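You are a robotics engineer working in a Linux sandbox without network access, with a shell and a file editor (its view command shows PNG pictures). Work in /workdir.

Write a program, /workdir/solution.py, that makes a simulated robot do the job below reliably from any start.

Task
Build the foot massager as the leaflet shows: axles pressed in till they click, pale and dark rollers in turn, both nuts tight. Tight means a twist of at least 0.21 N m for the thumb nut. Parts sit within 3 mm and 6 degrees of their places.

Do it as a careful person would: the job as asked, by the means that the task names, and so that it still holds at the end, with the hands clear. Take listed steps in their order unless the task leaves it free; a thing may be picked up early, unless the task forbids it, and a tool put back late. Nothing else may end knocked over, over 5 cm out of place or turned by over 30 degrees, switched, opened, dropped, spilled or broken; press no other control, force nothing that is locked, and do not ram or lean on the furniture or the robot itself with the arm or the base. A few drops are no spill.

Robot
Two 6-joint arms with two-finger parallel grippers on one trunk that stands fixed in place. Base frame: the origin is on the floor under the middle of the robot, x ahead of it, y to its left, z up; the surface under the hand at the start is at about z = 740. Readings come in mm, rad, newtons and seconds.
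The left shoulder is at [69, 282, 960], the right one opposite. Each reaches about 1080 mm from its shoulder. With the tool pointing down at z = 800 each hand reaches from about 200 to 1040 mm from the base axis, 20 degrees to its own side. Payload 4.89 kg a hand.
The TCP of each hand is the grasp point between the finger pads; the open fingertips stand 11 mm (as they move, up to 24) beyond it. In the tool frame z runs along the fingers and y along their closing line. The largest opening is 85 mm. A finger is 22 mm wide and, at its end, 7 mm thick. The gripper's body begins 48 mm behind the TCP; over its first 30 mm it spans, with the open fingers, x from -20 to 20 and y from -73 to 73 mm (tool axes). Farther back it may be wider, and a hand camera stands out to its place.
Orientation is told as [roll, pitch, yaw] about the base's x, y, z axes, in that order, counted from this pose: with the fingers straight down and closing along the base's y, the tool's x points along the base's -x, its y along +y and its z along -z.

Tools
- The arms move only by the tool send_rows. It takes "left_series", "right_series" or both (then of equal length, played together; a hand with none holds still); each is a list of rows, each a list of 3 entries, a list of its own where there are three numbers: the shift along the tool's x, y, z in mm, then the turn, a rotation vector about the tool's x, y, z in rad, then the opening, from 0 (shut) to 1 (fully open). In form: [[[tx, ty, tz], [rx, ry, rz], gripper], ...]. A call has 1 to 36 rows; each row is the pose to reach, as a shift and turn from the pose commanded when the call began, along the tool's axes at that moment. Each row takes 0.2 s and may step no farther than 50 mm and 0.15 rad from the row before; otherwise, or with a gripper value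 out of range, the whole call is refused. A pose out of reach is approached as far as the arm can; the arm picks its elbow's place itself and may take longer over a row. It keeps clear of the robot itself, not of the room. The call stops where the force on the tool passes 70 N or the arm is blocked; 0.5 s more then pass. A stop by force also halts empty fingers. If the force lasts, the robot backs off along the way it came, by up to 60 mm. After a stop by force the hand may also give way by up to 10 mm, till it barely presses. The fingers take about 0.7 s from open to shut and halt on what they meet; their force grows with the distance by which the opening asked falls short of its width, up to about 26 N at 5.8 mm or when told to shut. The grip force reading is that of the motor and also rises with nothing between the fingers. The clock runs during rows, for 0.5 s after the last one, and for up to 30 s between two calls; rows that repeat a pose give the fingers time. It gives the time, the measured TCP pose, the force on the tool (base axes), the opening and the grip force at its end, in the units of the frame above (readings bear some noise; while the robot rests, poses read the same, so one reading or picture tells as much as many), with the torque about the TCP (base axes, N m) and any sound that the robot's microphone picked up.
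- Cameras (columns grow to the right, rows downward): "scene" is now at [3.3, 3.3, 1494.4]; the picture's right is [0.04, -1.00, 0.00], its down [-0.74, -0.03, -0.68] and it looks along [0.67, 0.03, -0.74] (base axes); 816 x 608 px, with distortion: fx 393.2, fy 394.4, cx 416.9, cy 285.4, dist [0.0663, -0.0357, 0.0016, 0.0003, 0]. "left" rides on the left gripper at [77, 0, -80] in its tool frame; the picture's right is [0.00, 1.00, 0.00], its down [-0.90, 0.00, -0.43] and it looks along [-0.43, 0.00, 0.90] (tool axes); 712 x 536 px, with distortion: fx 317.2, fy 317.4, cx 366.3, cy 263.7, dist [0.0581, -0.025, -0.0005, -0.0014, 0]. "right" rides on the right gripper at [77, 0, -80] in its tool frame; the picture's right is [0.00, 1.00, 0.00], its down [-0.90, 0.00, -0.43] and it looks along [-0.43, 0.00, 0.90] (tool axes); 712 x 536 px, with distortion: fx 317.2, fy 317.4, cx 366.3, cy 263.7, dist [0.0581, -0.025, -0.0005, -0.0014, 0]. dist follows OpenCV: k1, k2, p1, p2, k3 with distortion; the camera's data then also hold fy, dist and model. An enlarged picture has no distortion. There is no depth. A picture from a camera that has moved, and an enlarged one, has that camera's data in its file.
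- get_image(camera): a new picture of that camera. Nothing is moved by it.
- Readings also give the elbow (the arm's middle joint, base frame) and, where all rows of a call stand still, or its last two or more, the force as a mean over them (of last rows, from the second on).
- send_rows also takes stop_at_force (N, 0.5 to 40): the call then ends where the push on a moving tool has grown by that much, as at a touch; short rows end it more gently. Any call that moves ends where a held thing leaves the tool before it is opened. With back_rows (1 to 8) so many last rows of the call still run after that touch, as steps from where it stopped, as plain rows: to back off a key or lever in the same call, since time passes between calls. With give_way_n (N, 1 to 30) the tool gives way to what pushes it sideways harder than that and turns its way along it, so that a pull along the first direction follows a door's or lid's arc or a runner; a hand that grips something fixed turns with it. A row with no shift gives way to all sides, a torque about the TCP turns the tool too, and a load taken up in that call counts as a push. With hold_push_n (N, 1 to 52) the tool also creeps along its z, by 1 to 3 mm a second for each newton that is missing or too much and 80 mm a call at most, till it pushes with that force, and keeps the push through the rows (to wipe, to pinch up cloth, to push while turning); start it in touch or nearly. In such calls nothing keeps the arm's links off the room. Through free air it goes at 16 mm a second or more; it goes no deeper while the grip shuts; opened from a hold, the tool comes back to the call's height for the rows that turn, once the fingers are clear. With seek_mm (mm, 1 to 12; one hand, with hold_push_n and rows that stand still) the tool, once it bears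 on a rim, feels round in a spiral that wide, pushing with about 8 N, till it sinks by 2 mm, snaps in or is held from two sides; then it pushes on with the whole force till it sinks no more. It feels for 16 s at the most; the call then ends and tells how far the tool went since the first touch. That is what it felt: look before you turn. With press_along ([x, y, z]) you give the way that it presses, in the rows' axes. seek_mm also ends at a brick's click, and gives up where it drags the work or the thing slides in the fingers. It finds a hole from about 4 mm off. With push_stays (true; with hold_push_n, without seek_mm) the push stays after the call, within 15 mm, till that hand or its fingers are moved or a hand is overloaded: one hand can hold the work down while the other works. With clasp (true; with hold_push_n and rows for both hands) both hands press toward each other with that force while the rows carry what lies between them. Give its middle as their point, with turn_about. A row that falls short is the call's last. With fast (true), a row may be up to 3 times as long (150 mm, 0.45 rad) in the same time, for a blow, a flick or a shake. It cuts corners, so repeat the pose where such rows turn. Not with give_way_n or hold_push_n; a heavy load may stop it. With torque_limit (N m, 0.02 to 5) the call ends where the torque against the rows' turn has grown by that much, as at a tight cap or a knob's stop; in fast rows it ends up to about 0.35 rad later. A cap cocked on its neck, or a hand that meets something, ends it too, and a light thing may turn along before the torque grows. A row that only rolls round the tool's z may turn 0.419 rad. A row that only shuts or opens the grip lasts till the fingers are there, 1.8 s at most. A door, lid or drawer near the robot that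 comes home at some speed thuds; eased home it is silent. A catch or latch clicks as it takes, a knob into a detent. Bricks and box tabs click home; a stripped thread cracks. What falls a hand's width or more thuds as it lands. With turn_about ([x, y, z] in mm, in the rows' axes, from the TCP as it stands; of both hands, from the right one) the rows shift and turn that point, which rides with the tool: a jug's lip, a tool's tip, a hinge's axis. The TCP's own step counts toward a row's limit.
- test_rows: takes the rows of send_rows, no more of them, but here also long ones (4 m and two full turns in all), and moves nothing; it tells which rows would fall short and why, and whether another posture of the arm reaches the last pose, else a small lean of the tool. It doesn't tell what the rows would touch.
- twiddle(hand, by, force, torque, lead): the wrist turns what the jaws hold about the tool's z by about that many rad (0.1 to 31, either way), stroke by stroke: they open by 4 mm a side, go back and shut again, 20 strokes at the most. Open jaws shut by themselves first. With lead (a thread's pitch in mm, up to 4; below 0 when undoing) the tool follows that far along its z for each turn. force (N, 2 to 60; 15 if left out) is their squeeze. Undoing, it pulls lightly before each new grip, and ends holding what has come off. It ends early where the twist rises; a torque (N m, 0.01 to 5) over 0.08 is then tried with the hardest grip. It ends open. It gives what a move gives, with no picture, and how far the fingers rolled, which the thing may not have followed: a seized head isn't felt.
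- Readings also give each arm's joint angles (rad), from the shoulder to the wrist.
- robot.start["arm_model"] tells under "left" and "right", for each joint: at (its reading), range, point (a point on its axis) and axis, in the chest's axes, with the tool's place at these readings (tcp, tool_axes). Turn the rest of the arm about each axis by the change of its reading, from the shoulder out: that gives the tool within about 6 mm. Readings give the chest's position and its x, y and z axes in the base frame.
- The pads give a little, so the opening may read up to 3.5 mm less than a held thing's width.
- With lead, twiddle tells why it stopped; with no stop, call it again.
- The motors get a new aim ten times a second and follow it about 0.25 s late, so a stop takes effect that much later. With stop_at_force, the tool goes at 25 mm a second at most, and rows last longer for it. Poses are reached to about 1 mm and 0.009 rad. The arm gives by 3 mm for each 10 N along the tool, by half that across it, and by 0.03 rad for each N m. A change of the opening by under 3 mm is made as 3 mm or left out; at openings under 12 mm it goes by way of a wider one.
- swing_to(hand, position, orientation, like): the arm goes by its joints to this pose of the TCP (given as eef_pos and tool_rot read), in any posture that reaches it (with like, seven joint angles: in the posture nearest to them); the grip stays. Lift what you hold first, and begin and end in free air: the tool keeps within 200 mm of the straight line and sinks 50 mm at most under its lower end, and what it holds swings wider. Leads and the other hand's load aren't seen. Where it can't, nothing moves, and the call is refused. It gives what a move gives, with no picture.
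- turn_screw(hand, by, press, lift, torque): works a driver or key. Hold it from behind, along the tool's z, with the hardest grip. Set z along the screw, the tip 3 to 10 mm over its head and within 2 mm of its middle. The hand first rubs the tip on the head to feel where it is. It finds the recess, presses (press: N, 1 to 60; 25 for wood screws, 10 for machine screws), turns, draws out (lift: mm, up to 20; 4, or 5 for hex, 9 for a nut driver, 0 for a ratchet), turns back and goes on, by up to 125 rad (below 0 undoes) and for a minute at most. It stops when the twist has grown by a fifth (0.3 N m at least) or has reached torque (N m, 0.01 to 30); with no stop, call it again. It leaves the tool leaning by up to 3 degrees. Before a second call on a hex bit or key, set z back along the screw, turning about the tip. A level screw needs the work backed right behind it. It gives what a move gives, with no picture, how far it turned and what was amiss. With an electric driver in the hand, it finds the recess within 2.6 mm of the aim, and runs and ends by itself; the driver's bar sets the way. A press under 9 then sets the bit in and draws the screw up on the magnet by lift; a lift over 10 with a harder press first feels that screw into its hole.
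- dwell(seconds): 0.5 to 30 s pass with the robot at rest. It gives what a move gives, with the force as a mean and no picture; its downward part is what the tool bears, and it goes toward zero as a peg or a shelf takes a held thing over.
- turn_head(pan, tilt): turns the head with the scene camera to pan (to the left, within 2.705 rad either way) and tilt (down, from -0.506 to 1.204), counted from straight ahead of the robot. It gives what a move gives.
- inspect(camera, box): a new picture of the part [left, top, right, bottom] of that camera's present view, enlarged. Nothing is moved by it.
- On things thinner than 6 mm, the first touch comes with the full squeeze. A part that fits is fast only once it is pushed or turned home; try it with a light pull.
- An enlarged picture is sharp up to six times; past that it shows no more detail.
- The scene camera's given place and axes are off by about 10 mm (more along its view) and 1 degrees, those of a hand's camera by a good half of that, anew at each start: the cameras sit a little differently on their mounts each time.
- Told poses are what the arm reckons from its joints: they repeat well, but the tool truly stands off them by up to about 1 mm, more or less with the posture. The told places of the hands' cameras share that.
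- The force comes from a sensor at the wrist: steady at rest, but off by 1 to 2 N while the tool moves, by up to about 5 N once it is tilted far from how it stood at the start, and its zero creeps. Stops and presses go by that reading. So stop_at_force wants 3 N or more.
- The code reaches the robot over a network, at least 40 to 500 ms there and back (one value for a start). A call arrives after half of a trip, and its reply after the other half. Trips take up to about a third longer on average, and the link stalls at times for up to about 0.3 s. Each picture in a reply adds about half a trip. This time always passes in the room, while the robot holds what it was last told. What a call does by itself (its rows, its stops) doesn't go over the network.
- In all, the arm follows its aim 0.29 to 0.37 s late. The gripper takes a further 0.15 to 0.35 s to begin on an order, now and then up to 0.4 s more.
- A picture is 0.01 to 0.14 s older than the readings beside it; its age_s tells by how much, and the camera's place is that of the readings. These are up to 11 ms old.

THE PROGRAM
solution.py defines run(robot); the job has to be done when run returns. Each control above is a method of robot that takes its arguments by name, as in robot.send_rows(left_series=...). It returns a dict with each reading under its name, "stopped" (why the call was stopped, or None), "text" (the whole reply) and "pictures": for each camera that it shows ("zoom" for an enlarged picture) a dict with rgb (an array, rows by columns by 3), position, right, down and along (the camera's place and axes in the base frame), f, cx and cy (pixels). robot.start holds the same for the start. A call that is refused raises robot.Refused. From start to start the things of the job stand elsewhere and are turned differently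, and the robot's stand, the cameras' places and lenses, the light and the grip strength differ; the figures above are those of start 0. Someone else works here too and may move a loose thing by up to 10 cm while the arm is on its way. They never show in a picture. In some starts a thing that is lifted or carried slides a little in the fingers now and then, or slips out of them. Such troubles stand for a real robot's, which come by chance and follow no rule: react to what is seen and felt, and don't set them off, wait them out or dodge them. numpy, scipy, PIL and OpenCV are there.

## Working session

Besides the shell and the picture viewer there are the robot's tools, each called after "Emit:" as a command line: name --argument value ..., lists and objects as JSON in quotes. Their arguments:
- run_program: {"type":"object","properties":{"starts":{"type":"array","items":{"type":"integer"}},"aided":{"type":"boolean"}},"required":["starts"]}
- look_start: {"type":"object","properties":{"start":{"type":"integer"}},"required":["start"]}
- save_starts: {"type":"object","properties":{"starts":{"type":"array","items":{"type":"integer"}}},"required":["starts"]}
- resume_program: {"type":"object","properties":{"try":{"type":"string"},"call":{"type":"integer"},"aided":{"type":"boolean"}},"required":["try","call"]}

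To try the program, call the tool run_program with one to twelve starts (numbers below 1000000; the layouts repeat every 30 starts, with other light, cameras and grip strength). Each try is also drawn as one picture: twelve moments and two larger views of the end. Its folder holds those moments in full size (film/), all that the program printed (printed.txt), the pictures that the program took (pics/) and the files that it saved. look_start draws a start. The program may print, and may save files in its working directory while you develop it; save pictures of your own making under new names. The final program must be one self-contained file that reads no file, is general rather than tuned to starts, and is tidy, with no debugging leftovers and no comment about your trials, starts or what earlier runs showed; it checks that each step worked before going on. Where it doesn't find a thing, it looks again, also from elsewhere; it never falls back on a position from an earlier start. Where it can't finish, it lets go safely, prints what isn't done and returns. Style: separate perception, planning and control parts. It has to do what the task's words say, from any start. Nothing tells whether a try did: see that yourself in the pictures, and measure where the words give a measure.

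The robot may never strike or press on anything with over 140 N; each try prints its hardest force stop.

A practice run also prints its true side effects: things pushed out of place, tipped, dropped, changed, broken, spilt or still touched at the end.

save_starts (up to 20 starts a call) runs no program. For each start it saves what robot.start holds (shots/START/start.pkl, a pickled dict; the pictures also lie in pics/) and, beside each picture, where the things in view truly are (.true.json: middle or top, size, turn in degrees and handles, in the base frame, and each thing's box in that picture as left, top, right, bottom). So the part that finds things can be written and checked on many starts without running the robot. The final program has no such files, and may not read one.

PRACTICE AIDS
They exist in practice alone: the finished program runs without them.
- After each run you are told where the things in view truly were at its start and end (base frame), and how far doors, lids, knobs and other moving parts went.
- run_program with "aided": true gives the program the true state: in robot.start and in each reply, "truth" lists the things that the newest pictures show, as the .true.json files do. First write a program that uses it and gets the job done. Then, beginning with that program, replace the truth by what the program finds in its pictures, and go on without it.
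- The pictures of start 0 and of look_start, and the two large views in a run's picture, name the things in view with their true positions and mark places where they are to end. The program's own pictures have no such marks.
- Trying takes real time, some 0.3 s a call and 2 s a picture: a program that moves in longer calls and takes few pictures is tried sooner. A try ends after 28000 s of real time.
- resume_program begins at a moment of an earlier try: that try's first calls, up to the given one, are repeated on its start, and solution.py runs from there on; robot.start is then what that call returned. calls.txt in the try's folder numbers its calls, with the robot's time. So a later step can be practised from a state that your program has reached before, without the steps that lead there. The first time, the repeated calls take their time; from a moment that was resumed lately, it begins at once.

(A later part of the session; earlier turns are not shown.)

```bash
cd /workdir; for s in 19 18 15 16; do echo "--- $s"; grep -E '^== |SETBACK|ERROR|thud|crack|find_parts.*axle|confirm| test |snap' runs/022_start$s/log.txt | cut -c1-170; done
```

```text
--- 19
== faults /workdir/runs/022_start19 []
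    find_parts 4.0s axle up=True want 3: [([763.0, 214.0, 810.0], 0), ([773.0, 373.0, 810.0], 0)]
    find_parts 8.8s axle up=False want 1: [([940.0, -151.0, 747.0], 90)]
== right axle (call 40, t 105.7)
    confirm_part 0.3s axle [763.45 213.93 810.17] t0 d[ 0.22 -0.14 -0.37] r[0. 0. 0.]
  #55 167.5 send l n8 {'stop_at_force': 30.0} [765.2, -47.4, 867.4] [0.0, -0.004, -1.347] F [-3.5, 0.0, 23.7] M -0.05 w 11.6 44.4  {'heard': 'snap'}
== middle axle (call 58, t 171.1)
    confirm_part 0.3s axle [773.32 373.42 810.19] t0 d[-0.16 -0.02  0.11] r[0. 0. 0.]
  #74 208.3 send l n8 {'stop_at_force': 30.0} [753.7, 3.8, 866.9] [0.004, -0.002, -1.339] F [-2.3, 1.5, 24.1] M -0.02 w 11.6 44.9  {'heard': 'snap'}
== left axle (call 77, t 212.1)
!! SETBACK the axle can't be taken where it lay
== recover left axle (call 77, t 212.1)
== left axle (call 89, t 236.4)
!! SETBACK the axle can't be taken where it lay
== recover left axle (call 89, t 236.4)
== left axle (call 98, t 266.9)
!! SETBACK the axle can't be taken where it lay
== recover left axle (call 98, t 266.9)
    find_parts 1.6s axle up=True want 1: []
    find_parts 5.4s axle up=False want 1: [([567.0, -386.0, 746.0], 90)]
== left axle (call 118, t 333.1)
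!! SETBACK the axle can't be taken where it lay
== END rss 370 cpu 128.652232795
--- 18
== faults /workdir/runs/022_start18 [('axle', 2, 0.4)]
    find_parts 3.7s axle up=True want 3: [([776.0, 455.0, 811.0], 0), ([785.0, 295.0, 811.0], 0), ([780.0, 375.0, 811.0], 0)]
== right axle (call 40, t 87.1)
    confirm_part 0.3s axle [784.7 295.5 810.7] t0 d[ 0.47  0.02 -0.15] r[0. 0. 0.]
  #55 130.8 send l n8 {'stop_at_force': 30.0} [765.8, 25.1, 864.2] [0.003, -0.007, -1.131] F [-1.3, -1.8, 20.5] M -0.02 w 11.6 40.7  {'heard': 'snap'}
== middle axle (call 58, t 134.0)
    confirm_part 0.4s axle [780.09 375.23 810.84] t0 d[ 0.02  0.19 -0.19] r[0. 0. 0.]
== INJECT drop axle [776.78 340.34 850.  ]
!! SETBACK the axle is not in the hand
== recover middle axle (call 71, t 155.6)
    find_parts 2.4s axle up=True want 2: [([775.0, 455.0, 811.0], 0), ([776.0, 341.0, 810.0], 0)]
== middle axle (call 81, t 168.8)
    confirm_part 0.4s axle [776.01 340.8  810.04] t0 d[ 0.67  0.18 -0.58] r[0. 0. 0.]
  #96 206.9 send l n8 {'stop_at_force': 30.0} [743.6, 72.3, 865.9] [0.004, -0.009, -1.131] F [-2.0, -1.0, 22.1] M 0.06 w 11.6 40.5  {'heard': 'snap'}
== left axle (call 99, t 209.8)
    confirm_part 0.4s axle [775.38 455.16 810.89] t0 d[ 0.6   0.06 -0.59] r[0. 0. 0.]
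!! SETBACK the axle is not in the hand
== recover left axle (call 109, t 229.9)
    find_parts 3.0s axle up=True want 1: []
    find_parts 9.9s axle up=False want 1: [([782.0, 206.0, 751.0], 97)]
== left axle (call 121, t 246.1)
    confirm_part 0.2s axle [782.26 206.41 750.87] t97 d[-0.03  0.79 -0.42] r[-1.24  0.26 -0.41]
    confirm_part 0.2s axle [880.33 377.75 749.8 ] t90 d[-3.23  0.19 -0.1 ] r[-0.28 -0.35 18.42]
  #159 358.6 send l n10 {'stop_at_force': 30.0} [701.2, 115.7, 858.5] [-0.003, -0.963, 0.181] F [2.7, 3.2, 18.9] M -0.07 w 11.6 40.4  {'heard': 'snap'}
== END rss 373 cpu 101.672625702
--- 15
== faults /workdir/runs/022_start15 [('axle', 3, 0.3)]
    find_parts 3.8s axle up=True want 3: [([759.0, 206.0, 810.0], 0), ([762.0, 366.0, 810.0], 0), ([760.0, 286.0, 810.0], 0)]
== right axle (call 41, t 111.8)
    confirm_part 0.3s axle [759.14 205.59 809.81] t0 d[ 0.53 -0.12 -0.46] r[0. 0. 0.]
  #56 170.8 send l n8 {'stop_at_force': 30.0} [698.9, -58.1, 867.9] [0.002, -0.002, -1.669] F [-4.7, 0.7, 27.1] M -0.03 w 11.7 43.0  {'heard': 'snap'}
== middle axle (call 59, t 174.8)
    confirm_part 0.3s axle [760.24 285.69 810.13] t0 d[ 0.16 -0.13 -0.45] r[0. 0. 0.]
  #75 217.3 send l n8 {'stop_at_force': 30.0} [704.5, -6.3, 867.1] [0.002, -0.004, -1.663] F [-5.1, 0.2, 25.7] M 0.0 w 12.1 42.3  {'heard': 'snap'}
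== left axle (call 78, t 221.0)
    confirm_part 0.4s axle [761.51 365.68 810.03] t0 d[ 0.38  0.15 -0.28] r[0. 0. 0.]
== INJECT drop axle [750.37 293.93 850.  ]
!! SETBACK the axle is not in the hand
== recover left axle (call 91, t 249.8)
    find_parts 2.1s axle up=True want 1: []
    find_parts 8.9s axle up=False want 1: [([832.0, 311.0, 750.0], 97)]
== left axle (call 101, t 268.0)
    confirm_part 0.4s axle [832.41 311.41 750.21] t97 d[ 0.38 -0.86 -0.72] r[-16.15 -11.96 -13.5 ]
    confirm_part 0.3s axle [875.18 317.81 749.8 ] t90 d[-0.48  2.12 -0.79] r[2.06 0.39 1.32]
!! SETBACK the left axle doesn't show in its place
== recover left axle (call 139, t 398.1)
    find_parts 1.8s axle up=True want 1: []
    find_parts 5.5s axle up=False want 1: [([736.0, 33.0, 821.0], 154)]
== left axle (call 151, t 424.8)
    confirm_part 0.3s axle [735.87  32.64 820.52] t154 d[-0.44  0.21  0.2 ] r[-3.2   1.08  1.6 ]
    confirm_part 0.3s axle [865.18 437.81 749.8 ] t90 None
!! SETBACK the axle is no longer where it was
== recover left axle (call 171, t 516.0)
    find_parts 1.5s axle up=True want 1: []
    find_parts 5.3s axle up=False want 1: [([862.0, 428.0, 746.0], 93)]
== left axle (call 183, t 540.6)
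    confirm_part 0.4s axle [861.61 428.42 746.19] t93 d[ 0.39  0.3  -0.79] r[14.43  0.05 -3.4 ]
    confirm_part 0.3s axle [875.18 407.81 749.8 ] t90 d[-1.07  0.73 -0.66] r[-25.46  -0.28  10.96]
  #217 647.9 send l n10 {'stop_at_force': 30.0} [689.6, 55.4, 862.7] [0.019, -0.836, -0.448] F [0.0, 1.0, 25.3] M -0.03 w 11.7 42.9  {'heard': 'snap'}
== END rss 392 cpu 144.107063858
--- 16
== faults /workdir/runs/022_start16 [('axle', 1, 0.55)]
    find_parts 3.2s axle up=True want 3: [([746.0, 388.0, 811.0], 0), ([749.0, 228.0, 811.0], 0), ([748.0, 308.0, 811.0], 0)]
== right axle (call 41, t 91.5)
    confirm_part 0.3s axle [748.61 228.05 810.7 ] t0 d[ 0.3   0.18 -0.16] r[0. 0. 0.]
== INJECT drop axle [738.46 170.21 982.  ]
  #51 130.7 send l n1  [738.7, 170.1, 1042.6] [-0.002, -0.004, -0.375] F [0.2, 0.2, -0.1] M 0.03 w 20.6 0.1  {'heard': 'thud'}
!! SETBACK the axle is not in the hand
== recover right axle (call 53, t 133.0)
    find_parts 2.8s axle up=True want 3: [([738.0, 170.0, 802.0], 0), ([746.0, 388.0, 811.0], 0), ([747.0, 308.0, 811.0], 0)]
== right axle (call 63, t 147.4)
    confirm_part 0.3s axle [738.12 169.93 801.92] t0 d[ 0.17 -0.36 -0.43] r[0. 0. 0.]
  #78 195.5 send l n8 {'stop_at_force': 30.0} [704.9, -28.8, 861.3] [0.0, -0.002, 1.328] F [-3.2, 2.0, 16.4] M 0.03 w 11.5 26.7  {'heard': 'snap'}
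== middle axle (call 81, t 198.4)
    confirm_part 0.4s axle [747.46 308.27 810.63] t0 d[ 0.31 -0.32 -0.19] r[0. 0. 0.]
  #97 232.6 send l n8 {'stop_at_force': 30.0} [717.7, 22.2, 860.7] [0.0, -0.002, -1.812] F [-2.9, 1.3, 12.3] M 0.02 w 11.5 26.7  {'heard': 'snap'}
== left axle (call 100, t 235.6)
    confirm_part 0.4s axle [746.46 388.07 810.84] t0 d[ 0.11  0.13 -0.37] r[0. 0. 0.]
  #116 271.7 send l n10 {'stop_at_force': 30.0} [730.6, 72.3, 863.4] [-0.002, 0.002, -1.807] F [-3.5, 1.6, 17.3] M 0.04 w 11.5 26.9  {'heard': 'snap'}
== END rss 368 cpu 71.450072447
```

```bash
cd /workdir; ls dev; wc -l dev/p[1-5]*.py; cat dev/t4.py
```

```text
__pycache__
bak1
bak2
bak3
build.py
ed.py
harness.py
m1.py
m2.py
m3.py
m5.py
m6.py
mock.py
p1_geometry.py
p2_perception.py
p3_planning.py
p4_control.py
p5_job.py
survey.py
t1.py
t2.py
t3.py
t4.py
tmp.py
w1.py
w2.py
w3.py
x.py
y.py
   393 dev/p1_geometry.py
   608 dev/p2_perception.py
   434 dev/p3_planning.py
   178 dev/p4_control.py
   460 dev/p5_job.py
  2073 total
"""offline access to a run's pictures: shots(run) -> list of dict(call, view, zoom, job, after)"""
import sys,os,re,json,glob,pickle,time
D='/workdir/dev/'
exec(''.join(open(D+f).read() for f in ('p1_geometry.py','p2_perception.py','p3_planning.py','p4_control.py','p5_job.py')))
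np.set_printoptions(precision=2,suppress=True,linewidth=190)
sys.path.insert(0,'/workdir'); from montage import montage
KIND_BY_NAME = {k.name: k for k in KINDS + (COVER,)}
class _U(pickle.Unpickler):
    def persistent_load(s, pid): return KIND_BY_NAME[pid[1]] if pid[0] == 'kind' else globals()[pid[1]] if pid[0] == 'class' else None
def restore(run,call): return _U(open(f'/workdir/runs/{run}/state/{call}.pkl','rb')).load()
def pic(f):
    d=json.load(open(f[:-4]+'.json')); d['rgb']=cv2.imread(f)[:,:,::-1].copy(); return d
def index(run):
    """call -> (file, zoom file, width, hand, next log word)"""
    files=sorted(glob.glob(f'/workdir/runs/{run}/pics/*.png'),key=lambda f:int(os.path.basename(f).split('_')[0]))
    files=[f for f in files if not os.path.basename(f).startswith('000') and 'scene' not in f]
    if not os.path.exists(f'/workdir/runs/{run}/pics/000_left.png'): files=files[1:]
    L=open(f'/workdir/runs/{run}/log.txt').read().split('\n'); w={'l':85.,'r':85.}; out={}; k=0; h='r'
    for i,l in enumerate(L):
        m=re.match(r'  #\d+ [\d.]+ \w+ (l|r) .* w ([\d.]+)',l)
        if m: h=m[1]; w[h]=float(m[2])
        m=re.match(r'  #(\d+) look',l)
        if m and k<len(files):
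            f=files[k]; k+=1; z=None
            if k<len(files) and 'zoom' in files[k]: z=files[k]; k+=1
            hand='left' if 'left' in f else 'right'
            out[int(m[1])]=(f,z,w[hand[0]],hand,(L[i+1].split() or [''])[0])
    return out
def state_at(run,call):
    cs=sorted(int(os.path.basename(f)[:-4]) for f in glob.glob(f'/workdir/runs/{run}/state/*.pkl'))
    return restore(run,max([c for c in cs if c<call] or cs[:1]))
def view(job,f,width,hand):
    arm=job.arms[LEFT if hand=='left' else RIGHT]; v=View(pic(f),arm.correction); m=np.median(arm.mounts,axis=0)
    v.tool=v.told@Pose(m[:3],turn(m[3:])).inverse(); v.cover(v.tool@b for b in gripper_points(width)[:9]); return v
def draw(v,items,scale=1):
    im=v.rgb[:,:,::-1].copy(); im[v.free==0]=im[v.free==0]//2+np.array([60,0,0],np.uint8)
    im=cv2.resize(im,None,fx=scale,fy=scale,interpolation=cv2.INTER_CUBIC)
    for shape,pose in items:
        p,u,n,s,sl=v.outline(shape,pose)
        if not len(u): continue
        off,st=v.crossings(u,n,s,2.5); hit=(st*(np.abs(off)<np.maximum(.9,.4*np.linalg.norm(sl,axis=1,keepdims=True)))).max(1)
        for q,h in zip(u,hit): cv2.circle(im,tuple(np.round((q+.5)*scale-.5).astype(int).tolist()),1,(0,255,0) if h>.5 else (0,0,255),-1)
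    return im
def survey(run):
    I=index(run); first=min(int(os.path.basename(f)[:-4]) for f in glob.glob(f'/workdir/runs/{run}/state/*.pkl'))
    job=restore(run,first); cs=[c for c in sorted(I) if c<=first and I[c][4]!='confirm_part']
    return job,{side:[view(job,I[c][0],85,h) for c in cs if I[c][3]==h][-4:] for side,h in ((RIGHT,'right'),(LEFT,'left'))}
_restore=restore
def restore(run,call):
    job=_restore(run,call); sc=job.scene
    if hasattr(sc,'fixed'):
        f=sc.fixed; n=0
        while np.isclose(f[-1-n,2],(748,759,759,770),atol=.01).any() or (np.isclose(f[-1-n,2]-748,np.r_[np.linspace(0,22,4),np.linspace(0,11,3)],atol=.01).any()): n+=1
        sc.leaflet,sc.stands=f[:len(f)-n],[f[len(f)-n:]]; del sc.fixed
    if not hasattr(sc,'refuted'): sc.refuted=[]
    job.setbacks=0; job.dice=np.random.default_rng(0)
    return job
```

```bash
cd /workdir; cat dev/p1_geometry.py dev/p2*.py
```

```text
"""Builds the foot massager as its leaflet shows.

Order of work: three axles, four layers of pale and dark rollers, two sleeves, the drilled rail, two nuts.
The file has five parts: geometry and part models, perception, planning, control, and the job itself.
Lengths are in mm, angles in rad, poses in the base frame unless a name says otherwise.
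"""

from dataclasses import dataclass, field, replace
from functools import partial
from itertools import combinations, product

import cv2
import numpy as np
from scipy.optimize import least_squares
from scipy.spatial import cKDTree
from scipy.spatial.distance import cdist
from scipy.spatial.transform import Rotation

# ======================================================================================================
# Geometry and part models
# ======================================================================================================

X, Y, Z = np.eye(3)
POINTING_DOWN = np.diag([-1.0, 1.0, -1.0])


def turn(vector):
    return Rotation.from_rotvec(vector).as_matrix()


def turn_vector(matrix):
    return Rotation.from_matrix(matrix).as_rotvec()


def unit(vectors):
    return vectors / np.maximum(np.linalg.norm(vectors, axis=-1, keepdims=True), 1e-9)


def angle_between(a, b):
    return float(np.arctan2(np.linalg.norm(np.cross(a, b)), a @ b))


def swing(a, b):
    """The shortest turn that takes the unit vector a to b."""
    axis = np.cross(a, b)
    return turn(unit(axis if np.linalg.norm(axis) > 1e-7 else np.cross(a, Y)) * angle_between(a, b))


def wrap(angle):
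    return (angle + np.pi) % (2 * np.pi) - np.pi


def lattice(*axes):
    """All combinations of the given values, one to a row."""
    return np.stack(np.meshgrid(*axes, indexing="ij"), -1).reshape(-1, len(axes)).astype(float)


def span(half, step):
    """Evenly spaced values from -half to half, zero among them."""
    count = int(round(half / step))
    return np.arange(-count, count + 1) * step


class Pose:
    """A place p and a set of axes R. `pose @ other` chains poses or carries points."""

    def __init__(self, p=(0.0, 0.0, 0.0), R=np.eye(3)):
        self.p, self.R = np.array(p, float), np.array(R, float)

    def __matmul__(self, other):
        if isinstance(other, Pose):
            return Pose(self.p + self.R @ other.p, self.R @ other.R)
        return np.asarray(other, float) @ self.R.T + self.p

    def inverse(self):
        return Pose(-self.R.T @ self.p, self.R.T)

    def shifted(self, by):
        return Pose(self.p + by, self.R)

    def at_height(self, z):
        return Pose((*self.p[:2], z), self.R)

    def backed(self, by):
        return self.shifted(-by * self.axis)

    @property
    def axis(self):
        return self.R[:, 2]

    @property
    def heading(self):
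        return float(np.arctan2(self.R[1, 0], self.R[0, 0]))

    @property
    def tilt(self):
        return angle_between(self.axis, Z)


@dataclass
class Shape:
    """What a camera can see of a part. Every round feature runs along the part's z, in its plane y = 0.

    edges: rows of point, outward direction, the normals of the two faces that meet there, and +1 where the
           picture is known to get brighter outward (else 0)
    walls: (x, radius, bottom, top) of the cylinders whose contours show
    posts: (x, radius, bottom, top) of the cylinders that fill space
    slabs: (half length, half width, bottom, top) of the boxes that fill space
    """
    edges: np.ndarray = field(default_factory=lambda: np.zeros((0, 13)))
    walls: tuple = ()
    posts: tuple = ()
    slabs: tuple = ()

    def __add__(self, other):
        return Shape(np.vstack([self.edges, other.edges]), self.walls + other.walls,
                     self.posts + other.posts, self.slabs + other.slabs)

    def at(self, x=0.0, z=0.0):
        """The same shape, moved within its own frame."""
        edges = self.edges.copy()
        edges[:, :3] += (x, 0.0, z)
        walls, posts = (tuple((c + x, r, low + z, high + z) for c, r, low, high in group)
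                        for group in (self.walls, self.posts))
        return Shape(edges, walls, posts, tuple((a, b, low + z, high + z) for a, b, low, high in self.slabs))

    def unseen(self):
        """The same shape as something that only hides others."""
        return Shape(posts=self.posts, slabs=self.slabs)

    def pieces(self):
        """Points on the surface, one array for each convex piece."""
        pieces = []
        for x, radius, low, high in self.posts:
            a, z = lattice(np.linspace(0, 2 * np.pi, 6 + int(radius), endpoint=False),
                           np.linspace(low, high, 2 + int((high - low) / 8))).T
            pieces.append(np.column_stack([x + radius * np.cos(a), radius * np.sin(a), z]))
        for length, width, low, high in self.slabs:
            pieces.append(lattice(np.linspace(-length, length, 40), np.linspace(-width, width, 7), (low, high)))
        return pieces

    def surface(self):
        return np.vstack(self.pieces())

    def outline(self, eye):
        """The edges that show from a point: their points, outward directions, tangents and signs."""
        point, outward, face_a, face_b, sign = np.split(self.edges, [3, 6, 9, 12], axis=1)
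        sight = unit(eye - point)
        facing = np.maximum((sight * face_a).sum(1), (sight * face_b).sum(1)) > 0.1
        rows = [np.hstack([point, outward, np.cross(Z, outward), sign])[facing]]
        for x, radius, low, high in self.walls:
            distance = np.hypot(eye[0] - x, eye[1])
            if distance < 1.5 * radius:
                continue
            heights = np.linspace(low, high, 3 + int((high - low) / 6))
            for side in (-1, 1):
                a = np.arctan2(eye[1], eye[0] - x) + side * np.arccos(radius / distance)
                out = np.array([np.cos(a), np.sin(a), 0.0])
                rows.append([[*(x * X + radius * out + z * Z), *out, *Z, 0.0] for z in heights])
        rows = np.vstack(rows)
        rows = rows[~self._hidden(rows[:, :3], eye)]
        return rows[:, :3], rows[:, 3:6], rows[:, 6:9], rows[:, 9]

    def _hidden(self, points, eye):
        """Which points have some of the shape's own bulk between them and the eye."""
        rays = eye - points + 1e-9

        def within(k, low, high):
            return np.sort([(low - points[:, k]) / rays[:, k], (high - points[:, k]) / rays[:, k]], axis=0)

        def crossed(*stretches):
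            enter, leave = np.array(stretches).transpose(1, 0, 2)
            return np.maximum(enter.max(0), 0.0) < np.minimum(leave.min(0), 1.0)

        hidden = np.zeros(len(points), bool)
        for x, radius, low, high in self.posts:
            offset, flat = points[:, :2] - (x, 0.0), rays[:, :2]
            a, b = (flat ** 2).sum(1), (offset * flat).sum(1)
            root = np.sqrt(np.maximum(b * b - a * ((offset ** 2).sum(1) - (radius - 0.4) ** 2), 0.0))
            rim = min(1.3, (high - low) / 3)
            hidden |= crossed([(-b - root) / a, (-b + root) / a], within(2, low + rim, high - rim))
        for length, width, low, high in self.slabs:
            hidden |= crossed(within(0, 0.4 - length, length - 0.4), within(1, 0.4 - width, width - 0.4),
                              within(2, low + 0.4, high - 0.4))
        return hidden


FLAT, SIDE, BEVEL, SINK = (0.0, 1.0), (1.0, 0.0), (0.707, 0.707), (-0.707, 0.707)   # (radial, axial) normals


def ring(radius, height, face_a=FLAT, face_b=FLAT, sign=0.0):
    """A circular edge. Below the part's middle its faces are taken to look downward."""
    a = np.linspace(0, 2 * np.pi, int(16 + 1.3 * radius), endpoint=False)
    out = np.column_stack([np.cos(a), np.sin(a), 0 * a])
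    faces = [radial * out + np.copysign(axial, height) * Z for radial, axial in (face_a, face_b)]
    return Shape(np.column_stack([radius * out + height * Z, out, *faces, np.full(len(a), sign)]))


def both_ends(*rings):
    return sum((ring(radius, side * height, *rest) for radius, height, *rest in rings for side in (1, -1)), Shape())


def cylinder(radius, low, high):
    body = ((0.0, radius, low, high),)
    return Shape(walls=body, posts=body)


def slab(length, width, height):
    """A box with its origin in the middle of its top face; the edges of that face show."""
    rows = []
    for out, along, reach, half in ((Y, X, width, length), (X, Y, length, width)):
        for side, s in lattice((-1, 1), span(half - 4, 6)):
            rows.append([*(side * reach * out + s * along), *(side * out), *Z, *Z, 0.0])
    return Shape(np.array(rows), slabs=((length, width, -height, 0.0),))


@dataclass(eq=False)
class Kind:
    """A kind of turned part; its origin is halfway along its axis."""
    name: str
    shape: Shape
    length: float
    width: float
    count: int
    reversible: bool

    @property
    def slender(self):
        return self.length > 3 * self.width


ROLLER_BORE = ((6.6, 10.8, SINK, SINK, 1.0), (7.8, 12.0))
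PALE = Kind("pale roller", both_ends(*ROLLER_BORE, (18.0, 12.0, FLAT, BEVEL), (21.0, 9.0, BEVEL, SIDE))
            + cylinder(21.0, -9.0, 9.0) + cylinder(18.0, -12.0, 12.0).unseen(), 24.0, 42.0, 6, True)
DARK = Kind("dark roller", both_ends(*ROLLER_BORE, (18.7, 12.0, FLAT, SIDE))
            + cylinder(20.0, -9.0, 9.0) + cylinder(18.7, -12.0, 12.0).unseen(), 24.0, 42.0, 6, True)
SLEEVE = Kind("sleeve", both_ends((4.6, 50.0, SINK, SINK, 1.0), (5.6, 51.0), (9.0, 50.5, BEVEL, SIDE))
              + cylinder(9.0, -51.0, 51.0), 102.0, 18.0, 2, True)
AXLE = Kind("axle", ring(4.0, 62.0, FLAT, BEVEL) + ring(6.0, 60.0, BEVEL, SIDE) + cylinder(6.0, -49.0, 60.0)
            + ring(9.8, 0.0, FLAT, SIDE).at(z=-49.0) + ring(9.8, -52.0, FLAT, SIDE)
            + cylinder(9.8, -52.0, -49.0).unseen() + cylinder(6.0, -62.0, -52.0), 124.0, 12.0, 3, False)
NUT = Kind("nut", both_ends((4.3, 10.0, FLAT, FLAT, 1.0)) + ring(14.0, 10.0, FLAT, BEVEL)
           + ring(11.0, -10.0, FLAT, SIDE) + ring(15.6, -4.0, FLAT, SIDE) + cylinder(15.8, -4.0, 8.0)
           + cylinder(11.0, -10.0, 10.0).unseen(), 20.0, 32.0, 2, False)
KINDS = (SLEEVE, DARK, PALE, NUT, AXLE)
STANDS = {SLEEVE: cylinder(4.0, 0.0, 22.0), AXLE: cylinder(11.0, 0.0, 11.0)}    # what they stand on, on the boards

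TABLE = 740.0
BOARD = TABLE + 8.0
LEAFLET_WIDTH, LEAFLET_HEIGHT = 420.0, 297.0
RAIL_LENGTH, RAIL_WIDTH, RAIL_HEIGHT = 260.0, 52.0, 18.0
AXLE_SEATS, ROD_SEATS = (-52.0, 0.0, 52.0), (-108.0, 108.0)

# Heights over the top face of the rod rail.
AXLE_STUB, AXLE_COLLAR = 10.0, 3.0
AXLE_TOP, ROD_TOP = AXLE.length - AXLE_STUB, 134.0
COVER_TOP = SLEEVE.length + RAIL_HEIGHT

RAIL = slab(RAIL_LENGTH / 2, RAIL_WIDTH / 2, RAIL_HEIGHT)
ROD = ring(3.0, ROD_TOP, FLAT, BEVEL) + cylinder(4.0, 0.0, ROD_TOP - 1.0)
ROD_RAIL_HOLES = tuple((x, 6.0) for x in AXLE_SEATS)
DRILLED_RAIL_HOLES = tuple((x, 6.7) for x in AXLE_SEATS) + tuple((x, 4.7) for x in ROD_SEATS)


def hole(radius):
    return ring(radius, 0.0, sign=1.0)


ROD_RAIL = sum([hole(r).at(x) for x, r in ROD_RAIL_HOLES] + [ROD.at(x) for x in ROD_SEATS], RAIL)
DRILLED_RAIL = sum((hole(r).at(x) for x, r in DRILLED_RAIL_HOLES), RAIL)
COVER = Kind("drilled rail", DRILLED_RAIL.at(z=RAIL_HEIGHT / 2), RAIL_HEIGHT, RAIL_WIDTH, 1, True)


@dataclass(eq=False)
class Part:
    kind: Kind
    pose: Pose

    def surface(self):
        return self.pose @ self.kind.shape.surface()


@dataclass(frozen=True)
class Seat:
    """Where a part belongs: its origin's place along the rod rail and over that rail's top face."""
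    kind: Kind
    x: float
    z: float

    @property
    def shape(self):
        return self.kind.shape.at(self.x, self.z)

    @property
    def pose(self):
        return Pose((self.x, 0.0, self.z))

    @property
    def stroke(self):
        """How far the part travels from meeting its hole, axle or rod until it is seated."""
        mouth = {AXLE: 0.0, PALE: AXLE_TOP, DARK: AXLE_TOP}.get(self.kind, ROD_TOP)
        return mouth - (self.z - self.kind.length / 2)

    def __str__(self):
        side = "middle" if self.x == 0 else "left" if self.x > 0 else "right"
        layer = f" of layer {int(self.z // PALE.length) + 1}" if self.kind in (PALE, DARK) else ""
        return self.kind.name if self.kind is COVER else f"{side} {self.kind.name}{layer}"


def leaflet_steps():
    """The seats in the order in which the leaflet fills them."""
    seats = [Seat(AXLE, x, AXLE.length / 2 - AXLE_STUB) for x in AXLE_SEATS]
    for layer in range(4):
        for column, x in enumerate(AXLE_SEATS):
            seats.append(Seat((PALE, DARK)[(layer + column) % 2], x, AXLE_COLLAR + (layer + 0.5) * PALE.length))
    seats += [Seat(SLEEVE, x, SLEEVE.length / 2) for x in ROD_SEATS]
    seats.append(Seat(COVER, 0.0, COVER_TOP - RAIL_HEIGHT / 2))
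    return seats + [Seat(NUT, x, COVER_TOP + NUT.length / 2) for x in ROD_SEATS]


FULL_OPENING = 85.0
PALM = -48.0


def fingertip(opening):
    """How far the fingertips stand beyond the TCP; they swing back on their links as the jaws open."""
    return 24.5 - 54.0 * (1 - np.sqrt(1 - (opening / 114.3 - 0.087) ** 2))


def gripper_boxes(opening):
    """The gripper as boxes in the tool frame, each a pair of opposite corners; the fingers' boxes come first."""
    gap, tip = opening / 2, fingertip(opening)
    finger = [((-11, gap, tip - 9), (11, gap + 8, tip)),
              ((-11, gap, tip - 38), (11, gap + 15, tip - 9)),
              ((-15, gap, tip - 48), (15, gap + 30, tip - 36)),
              ((-20, min(gap, 20), PALM), (20, 55 + gap * 0.42, min(tip - 48, -34)))]
    mirrored = [((a[0], -b[1], a[2]), (b[0], -a[1], b[2])) for a, b in finger]
    body = [((-20, -73, -78), (20, 73, PALM)), ((-40, -55, -260), (40, 55, -78)),
            ((-62, -20, -133), (-35, 20, -89)), ((35, -17, -120), (101, 17, -71))]
    return np.array(finger + mirrored + body, float)


def gripper_points(opening):
    """Points on the gripper in the tool frame, one array for each of its boxes."""
    return [lattice(*np.linspace(low, high, 3).T) for low, high in gripper_boxes(opening)]


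def tool_axes(yaw, axis=-Z):
    """The tool's axes when it points along `axis`; at yaw 0 its camera is on the side of the robot."""
    return swing(-Z, axis) @ turn(Z * yaw) @ POINTING_DOWN


LEFT, RIGHT = 1, -1
WRIST_RADIUS = 50.0
ARM_LENGTH = 808.0


def shoulder(side):
    return np.array([60.0, side * 420.0, 960.0])


def arm_plane(side, tool):
    """The point where an arm's last two joints meet, and the heading of the plane in which that arm folds."""
    wrist = tool.backed(242.0).p
    dx, dy, _ = wrist - shoulder(side)
    return wrist, np.arctan2(dy, dx) + side * np.arcsin(133.0 / max(np.hypot(dx, dy), 133.0))


def wrist_balls(side, tool):
    """Centres of balls of WRIST_RADIUS that fill an arm's wrist."""
    wrist, heading = arm_plane(side, tool)
    across = turn(Z * heading) @ Y
    back = unit(np.cross(across, tool.axis))
    return wrist + np.array([(0, 0), (60, 0), (115, 0), (100, 65), (100, 130)]) @ [back, side * across]


def overreach(side, tool):
    """By how much an arm is too short for a pose; below zero where it has length to spare."""
< truncated lines 379-729 >
...size, size))
        cells = view.cells(view.project(places))
        votes += (share[cells] > 0.25) & (view.free[cells] > 0)
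        seen += view.free[cells]
    return (votes >= 2) & (votes >= 0.65 * seen)


def guess_resting(kind, views, spots, upright, wanted):
    """Scored poses over the given spots at which the views look most like that kind of part at rest."""
    surface, gates = kind.shape.surface(), {}
    for axes in resting_axes(kind, upright):
        for floor in (BOARD, TABLE) if upright else (BOARD, TABLE, TABLE + RAIL_HEIGHT):
            height = floor - (surface @ axes[2]).min()
            level = round(height / 4)
            if level not in gates:
                gates[level] = spots[coloured(kind, np.insert(spots, 2, height, axis=1), views)]
            tiles = (gates[level] // 160) @ (100, 1)
            for tile in np.unique(tiles):
                places = np.insert(gates[level][tiles == tile], 2, height, axis=1)
                scores = scan(kind.shape, axes, places, views, 2.0)
                for _ in range(wanted):
                    best = int(np.argmax(scores))
                    yield scores[best], Pose(places[best], axes)
                    scores[np.linalg.norm(places - places[best], axis=1) < kind.width] = 0.0


def flanks(kind, view):
    """The straight edges that may be a slender part's flank: the rays to their ends, and the way to its axis."""
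    lines = cv2.createLineSegmentDetector().detect(cv2.cvtColor(view.rgb, cv2.COLOR_RGB2GRAY))[0]
    for ends in () if lines is None else lines.reshape(-1, 2, 2):
        if np.linalg.norm(ends[1] - ends[0]) > 22.0:
            rays = view.rays(ends)
            for inward in np.outer((1, -1), unit(np.cross(*rays))):
                inside = view.pose.p + 300.0 * np.linspace(*rays, 9) + 3.0 * inward
                if (view.shows(inside) * view.colour_map(kind)[view.cells(view.project(inside))]).mean() > 0.6:
                    yield view.pose.p, rays, inward


def guess_slender(kind, views):
    """Scored poses of a slender part that may lie any way, from flanks that show in two views."""
    half, tried = kind.length / 2, set()
    around = lattice(span(9.0, 1.5), span(9.0, 1.5), span(4.0, 2.0))
    for first, second in combinations([list(flanks(kind, view)) for view in views], 2):
        for pair in product(first, second):
            normals = [inward for _, _, inward in pair]
            axis = np.cross(*normals)
            if np.linalg.norm(axis) < 0.25:
                continue
            axis = unit(axis * np.sign(axis.sum()))
            foot = np.linalg.solve(normals + [axis], [inward @ eye + kind.width / 2 for eye, _, inward in pair] + [0])
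            ends = np.sort([np.cross(eye - foot, rays) @ inward / (np.cross(axis, rays) @ inward)
                            for eye, rays, inward in pair])
            middles = foot + np.arange(ends.max() - half - 4.0, ends.min() + half + 4.0, 2.0)[:, None] * axis
            middles = middles[np.abs(middles[:, 2] - half * abs(axis[2]) - TABLE - 15.0) < 18.0]
            cell = (*np.round(middles[len(middles) // 2:][:1].ravel() / 3), *np.round(axis * 30))
            if len(middles) and ends[:, 1].min() - ends[:, 0].max() > 12.0 and cell not in tried:
                tried.add(cell)
                for axes in (swing(Z, axis), swing(Z, -axis))[:1 if kind.reversible else 2]:
                    places, scores = middles, scan(kind.shape, axes, middles, views, 2.0)
                    if scores.max() > 0.2:
                        places = middles[np.argmax(scores)] + around @ axes.T
                        scores = scan(kind.shape, axes, places, views, 1.5)
                    yield scores.max(), Pose(places[np.argmax(scores)], axes)


def evidence(kind, match, views):
    """How surely a match is a part. A slender one has few edges, so it also counts how its colour stands out."""
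    if not kind.slender:
        return match.support
    contrast = colour_share(kind, match.pose, views) - colour_share(kind, match.pose, views, (2.5, 2.5, 1.1))
    return match.support + 0.2 * max(contrast, 0.0)


def is_there(kind, match, views, colour=0.25):
    return evidence(kind, match, views) > 0.55 and match.seen > 0.4 and colour_share(kind, match.pose, views) > colour


def resting_pose(kind, pose):
    """The same part in axes whose y is level; one that stands all but straight is taken to stand straight."""
    axis = -pose.axis if kind.reversible and pose.axis[2] < 0 else pose.axis
    tilt = angle_between(axis, Z)
    if np.sin(tilt) < (0.035 if kind.slender else 0.09):
        tilt = np.pi * round(tilt / np.pi)
    return Pose(pose.p, turn(Z * np.arctan2(axis[1], axis[0])) @ turn(Y * tilt))


def find_parts(kind, searches, upright, wanted, possible):
    """At most `wanted` loose parts of a kind; they are then masked in the views.

    Each search is some views with the spots that they cover. `possible` tells whether a part may lie as found.
    """
    tilt, matches = 0.05 if kind.slender else 0.2, []
    for views, spots in searches:
        guesses = (guess_slender(kind, views) if kind.slender and not upright else
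                   guess_resting(kind, views, spots, upright, wanted))
        guesses = sorted((guess for guess in guesses if guess[0] > 0.12), key=lambda guess: -guess[0])
        for pose in [pose for _, pose in guesses if possible(Part(kind, pose))][:12 + 6 * wanted]:
            matches.append((fit(kind.shape, pose, views, (5, 5, 5, tilt, tilt, tilt)), views))
    parts = []
    for match, views in sorted(matches, key=lambda entry: -evidence(kind, *entry)):
        part = Part(kind, resting_pose(kind, match.pose))
        apart = all(np.linalg.norm(part.pose.p - other.pose.p) > 14.0 for other in parts)
        if len(parts) < wanted and apart and possible(part) and is_there(kind, match, views):
            parts.append(part)
            for view in (view for shots, _ in searches for view in shots):
                view.cover(match.pose @ piece for piece in kind.shape.pieces())
    return parts


def confirm_part(part, view):
    """A loose part's pose as a close view shows it, or None if it is no longer about there."""
    kind, pose = part.kind, part.pose
    flat = np.sin(pose.tilt) < 0.01
    places = pose.p + lattice(span(8.0, 1.0), span(8.0, 1.0), [0.0])
    spread = (5.0, 5.0, 1.0, *[0.005 if flat else 0.04] * 2, 0.04)
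    match = fit(kind.shape, best_match(kind.shape, [(pose.R, places)], [view], 1.2), [view], spread, reach=2.0)
    if not is_there(kind, match, [view], colour=0.1):
        return None
    return Pose(match.pose.p, pose.R) if flat and kind is not COVER else match.pose


def opened(mask, size):
    return cv2.morphologyEx(mask, cv2.MORPH_OPEN, np.ones((size, size)))


def closed(mask, size):
    return cv2.morphologyEx(mask, cv2.MORPH_CLOSE, np.ones((size, size)))


class Ground:
    """A map of the table top that tells bare table from boards."""

    STEP = 4.0

    def __init__(self, middle, views):
        self.xs, self.ys = np.arange(300.0, 1100.0, self.STEP), middle[1] + span(680.0, self.STEP)
        self.spots = lattice(self.xs, self.ys)
        self.seen, self.bare, self.board = np.zeros((3, len(self.spots)), bool)
        self.boards = self.distance = self._image(self.seen)
        grey = opened(self._image(self._poll(views, TABLE, None)[1]), 9)
        patches, _ = cv2.findContours(grey, cv2.RETR_EXTERNAL, cv2.CHAIN_APPROX_SIMPLE)
        corners = np.vstack([patch for patch in patches if cv2.contourArea(patch) > 0.1 * grey.sum()])
        self.table = cv2.fillConvexPoly(np.zeros_like(grey), cv2.convexHull(corners), 1)

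    def _poll(self, views, height, kind):
        """Which spots show in any of the views, and which have a kind's colour in most of those that show them."""
        points = np.insert(self.spots, 2, height, axis=1)
        seen = np.array([view.shows(points) for view in views])
        agree = np.array([view.colour_map(kind)[view.cells(view.project(points))] for view in views]) * seen
        return seen.any(0), agree.sum(0) > 0.6 * seen.sum(0)

    def update(self, views, y_range):
        within = (self.spots[:, 1] >= min(y_range)) & (self.spots[:, 1] <= max(y_range))
        for mask, height, kind in ((self.bare, TABLE, None), (self.board, BOARD, AXLE)):
            seen, agree = self._poll(views, height, kind)
            mask[seen & within] = agree[seen & within]
            self.seen |= seen & within
        self.boards = cv2.dilate(closed(opened(self._image(self.board), 3), 17), np.ones((2, 2)))
        bare = self._image(self.bare)
        clear = closed(bare | (closed(bare, 41) & self._image(~self.seen)), 5) & (1 - self.boards)
        self.distance = cv2.distanceTransform(clear, cv2.DIST_L2, 3) * self.STEP

    def contains(self, points):
        return self.table[self._cells(points)] > 0

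    def _cells(self, points):
        index = np.round((points[:, :2] - self.spots[0]) / self.STEP).astype(int)
        return tuple(np.clip(index, 0, (len(self.xs) - 1, len(self.ys) - 1)).T)

    def _image(self, mask):
        return mask.reshape(len(self.xs), len(self.ys)).astype(np.uint8)

    def floor(self, points):
        """The height of the floor under points."""
        return np.where(self.boards[self._cells(points)], BOARD, TABLE)

    def room(self, points):
        """The distance of points from the nearest board or table edge."""
        return self.distance[self._cells(points)]


def find_leaflet(view_pairs):
    """Points on the leaning leaflet, from print that shows in both pictures of a pair; none if it isn't seen."""
    sift, matcher, cloud = cv2.SIFT_create(1500), cv2.BFMatcher(), [np.zeros((0, 3))]
    for first, second in view_pairs:
        (keys_a, marks_a), (keys_b, marks_b) = (
            sift.detectAndCompute(cv2.cvtColor(v.rgb, cv2.COLOR_RGB2GRAY), v.free) for v in (first, second))
        if min(len(keys_a), len(keys_b)) < 10:
            continue
        pairs = [m for m, rival in matcher.knnMatch(marks_a, marks_b, k=2) if m.distance < 0.8 * rival.distance]
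        if not pairs:
            continue
        a, b = first.rays([keys_a[m.queryIdx].pt for m in pairs]), second.rays([keys_b[m.trainIdx].pt for m in pairs])
        base, across = second.pose.p - first.pose.p, np.cross(a, b)
        depth = (np.cross(base, b) * across).sum(1) / np.maximum((across ** 2).sum(1), 1e-9)
        cloud.append((first.pose.p + depth[:, None] * a)[(np.abs(unit(across) @ base) < 1.5) & (depth > 50)])
    cloud = np.vstack(cloud)
    cloud = cloud[(cloud[:, 2] > TABLE + 15) & (cloud[:, 2] < TABLE + 300)]
    best = (0, None, None)
    for heading, lean in lattice(span(0.6, 0.015), np.arange(0.3, 0.7, 0.02)):
        axes = turn(Z * heading) @ turn(Y * lean)
        depth = np.sort(cloud @ axes[:, 0])
        counts = np.searchsorted(depth, depth + 5.0) - np.arange(len(depth))
        if len(depth) and counts.max() > best[0]:
            best = (counts.max(), axes, depth[np.argmax(counts)] + 2.5)
    count, axes, depth = best
    if count < 20:
        return np.zeros((0, 3))
    across = (cloud @ axes)[np.abs(cloud @ axes[:, 0] - depth) < 2.5, 1]
    foot = (TABLE - depth * axes[2, 0]) / axes[2, 2]
    shifts = (across.min() + across.max()) / 2 + span(max(LEAFLET_WIDTH - np.ptp(across), 0.0) / 2 + 10.0, 2.0)
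    places = lattice([depth], shifts, [foot + LEAFLET_HEIGHT / 2]) @ axes.T
    sheet = best_match(slab(LEAFLET_HEIGHT / 2, LEAFLET_WIDTH / 2, 1.0), [(axes @ turn(-Y * np.pi / 2), places)],
                       {view for pair in view_pairs for view in pair}, 3.0)
    return sheet @ lattice(span(LEAFLET_HEIGHT / 2 + 4.0, 8.0), span(LEAFLET_WIDTH / 2 + 4.0, 8.0), [0.0])


# ------------------------------------------------------------------------------------------ the held part

def locate_held(kind, grip, tool, views):
    """Measures a part between the fingers. `grip` is its last known pose in the tool frame."""
    expected = tool @ grip
    down = tool.R.T @ -Z
    slides = lattice(span(4.0, 1.0), [0.0], span(3.0, 1.0))
    slides = np.unique(np.round(np.vstack([slides + s * down * (1, 0, 1) for s in (0.0, 6.0, 12.0)])), axis=0)
    pad = fingertip(kind.width) - 8.0
    reach = max(np.abs(kind.shape.surface()).max(), 20.0)
    candidates = []
    for pitch in span(0.3, 1.5 / reach):
        pose = tool @ Pose(pad * Z, turn(Y * pitch)) @ grip.shifted(-pad * Z)
        candidates.append((pose.R, pose.p + slides @ tool.R.T))
    spread = (4.0, 1.0, 5.0, 0.015, 0.1, 0.015)
    unmoved = fit(kind.shape, expected, views, spread, reach=1.5, axes=tool.R)
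    moved = fit(kind.shape, best_match(kind.shape, candidates, views, 1.0), views, spread, reach=1.5, axes=tool.R)
    return moved if moved.support > unmoved.support + 0.02 else unmoved


# ------------------------------------------------------------------------------------------- the assembly

def assembly_shape(built):
    return sum((seat.shape for seat in built), ROD_RAIL)


def track_assembly(built, pose, views):
    """The rod rail's pose, looked for at its last pose, along itself and then all round; None if it doesn't show."""
    whole = assembly_shape(built)
    rigid = sum((seat.shape if seat.kind in (AXLE, COVER) else seat.shape.unseen() for seat in built), ROD_RAIL)
    start, best = Pose([*pose.p[:2], TABLE + RAIL_HEIGHT], turn(Z * pose.heading)), Match(pose, 0.0, 0.0)
    for along, across, twist in ((4.0, 4.0, 0.03), (110.0, 3.0, 0.02), (20.0, 20.0, 0.15), (120.0, 120.0, 0.7)):
        if across > 4.0 and best.support > 0.76:
            break
        rough = track_level(whole, start, views[:1], along, across, twist)
        match = fit(rigid, rough.pose, views, (0.7, 0.7, 0.5, 0.001, 0.001, 0.005), reach=1.0)
        if rough.support > 0.5 and rough.seen > 0.15 and match.support > best.support + 0.04:
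            best = match
    return best.pose if best.support > 0.6 else None


def seated_match(seat, built, rail, views):
    """How the views show a part in its seat, among what else is built. A nut may still be high on its rod."""
    others = assembly_shape([other for other in built if other != seat]).unseen()
    matches = [fit(seat.kind.shape + others.at(-seat.x, -seat.z - lift), rail @ seat.pose.shifted(lift * Z), views,
                   (0.7, 0.7, 1.0, 0.01, 0.01, 0.005), reach=1.5)
               for lift in ((0.0, 2.0, 4.0, 6.0, 8.0) if seat.kind is NUT else (0.0,))]
    return max(matches, key=lambda match: match.support)


def find_seated(seat, built, rail, views):
    """The pose of the part in a seat, or None if the seat shows empty."""
    match = seated_match(seat, built, rail, views)
    colour = AXLE if seat.kind is PALE else seat.kind       # in the stack's shade a pale roller is just wood
    filled = match.support > 0.47 and match.seen > 0.3 and colour_share(colour, match.pose, views) > 0.25
    return match.pose if filled else None
```

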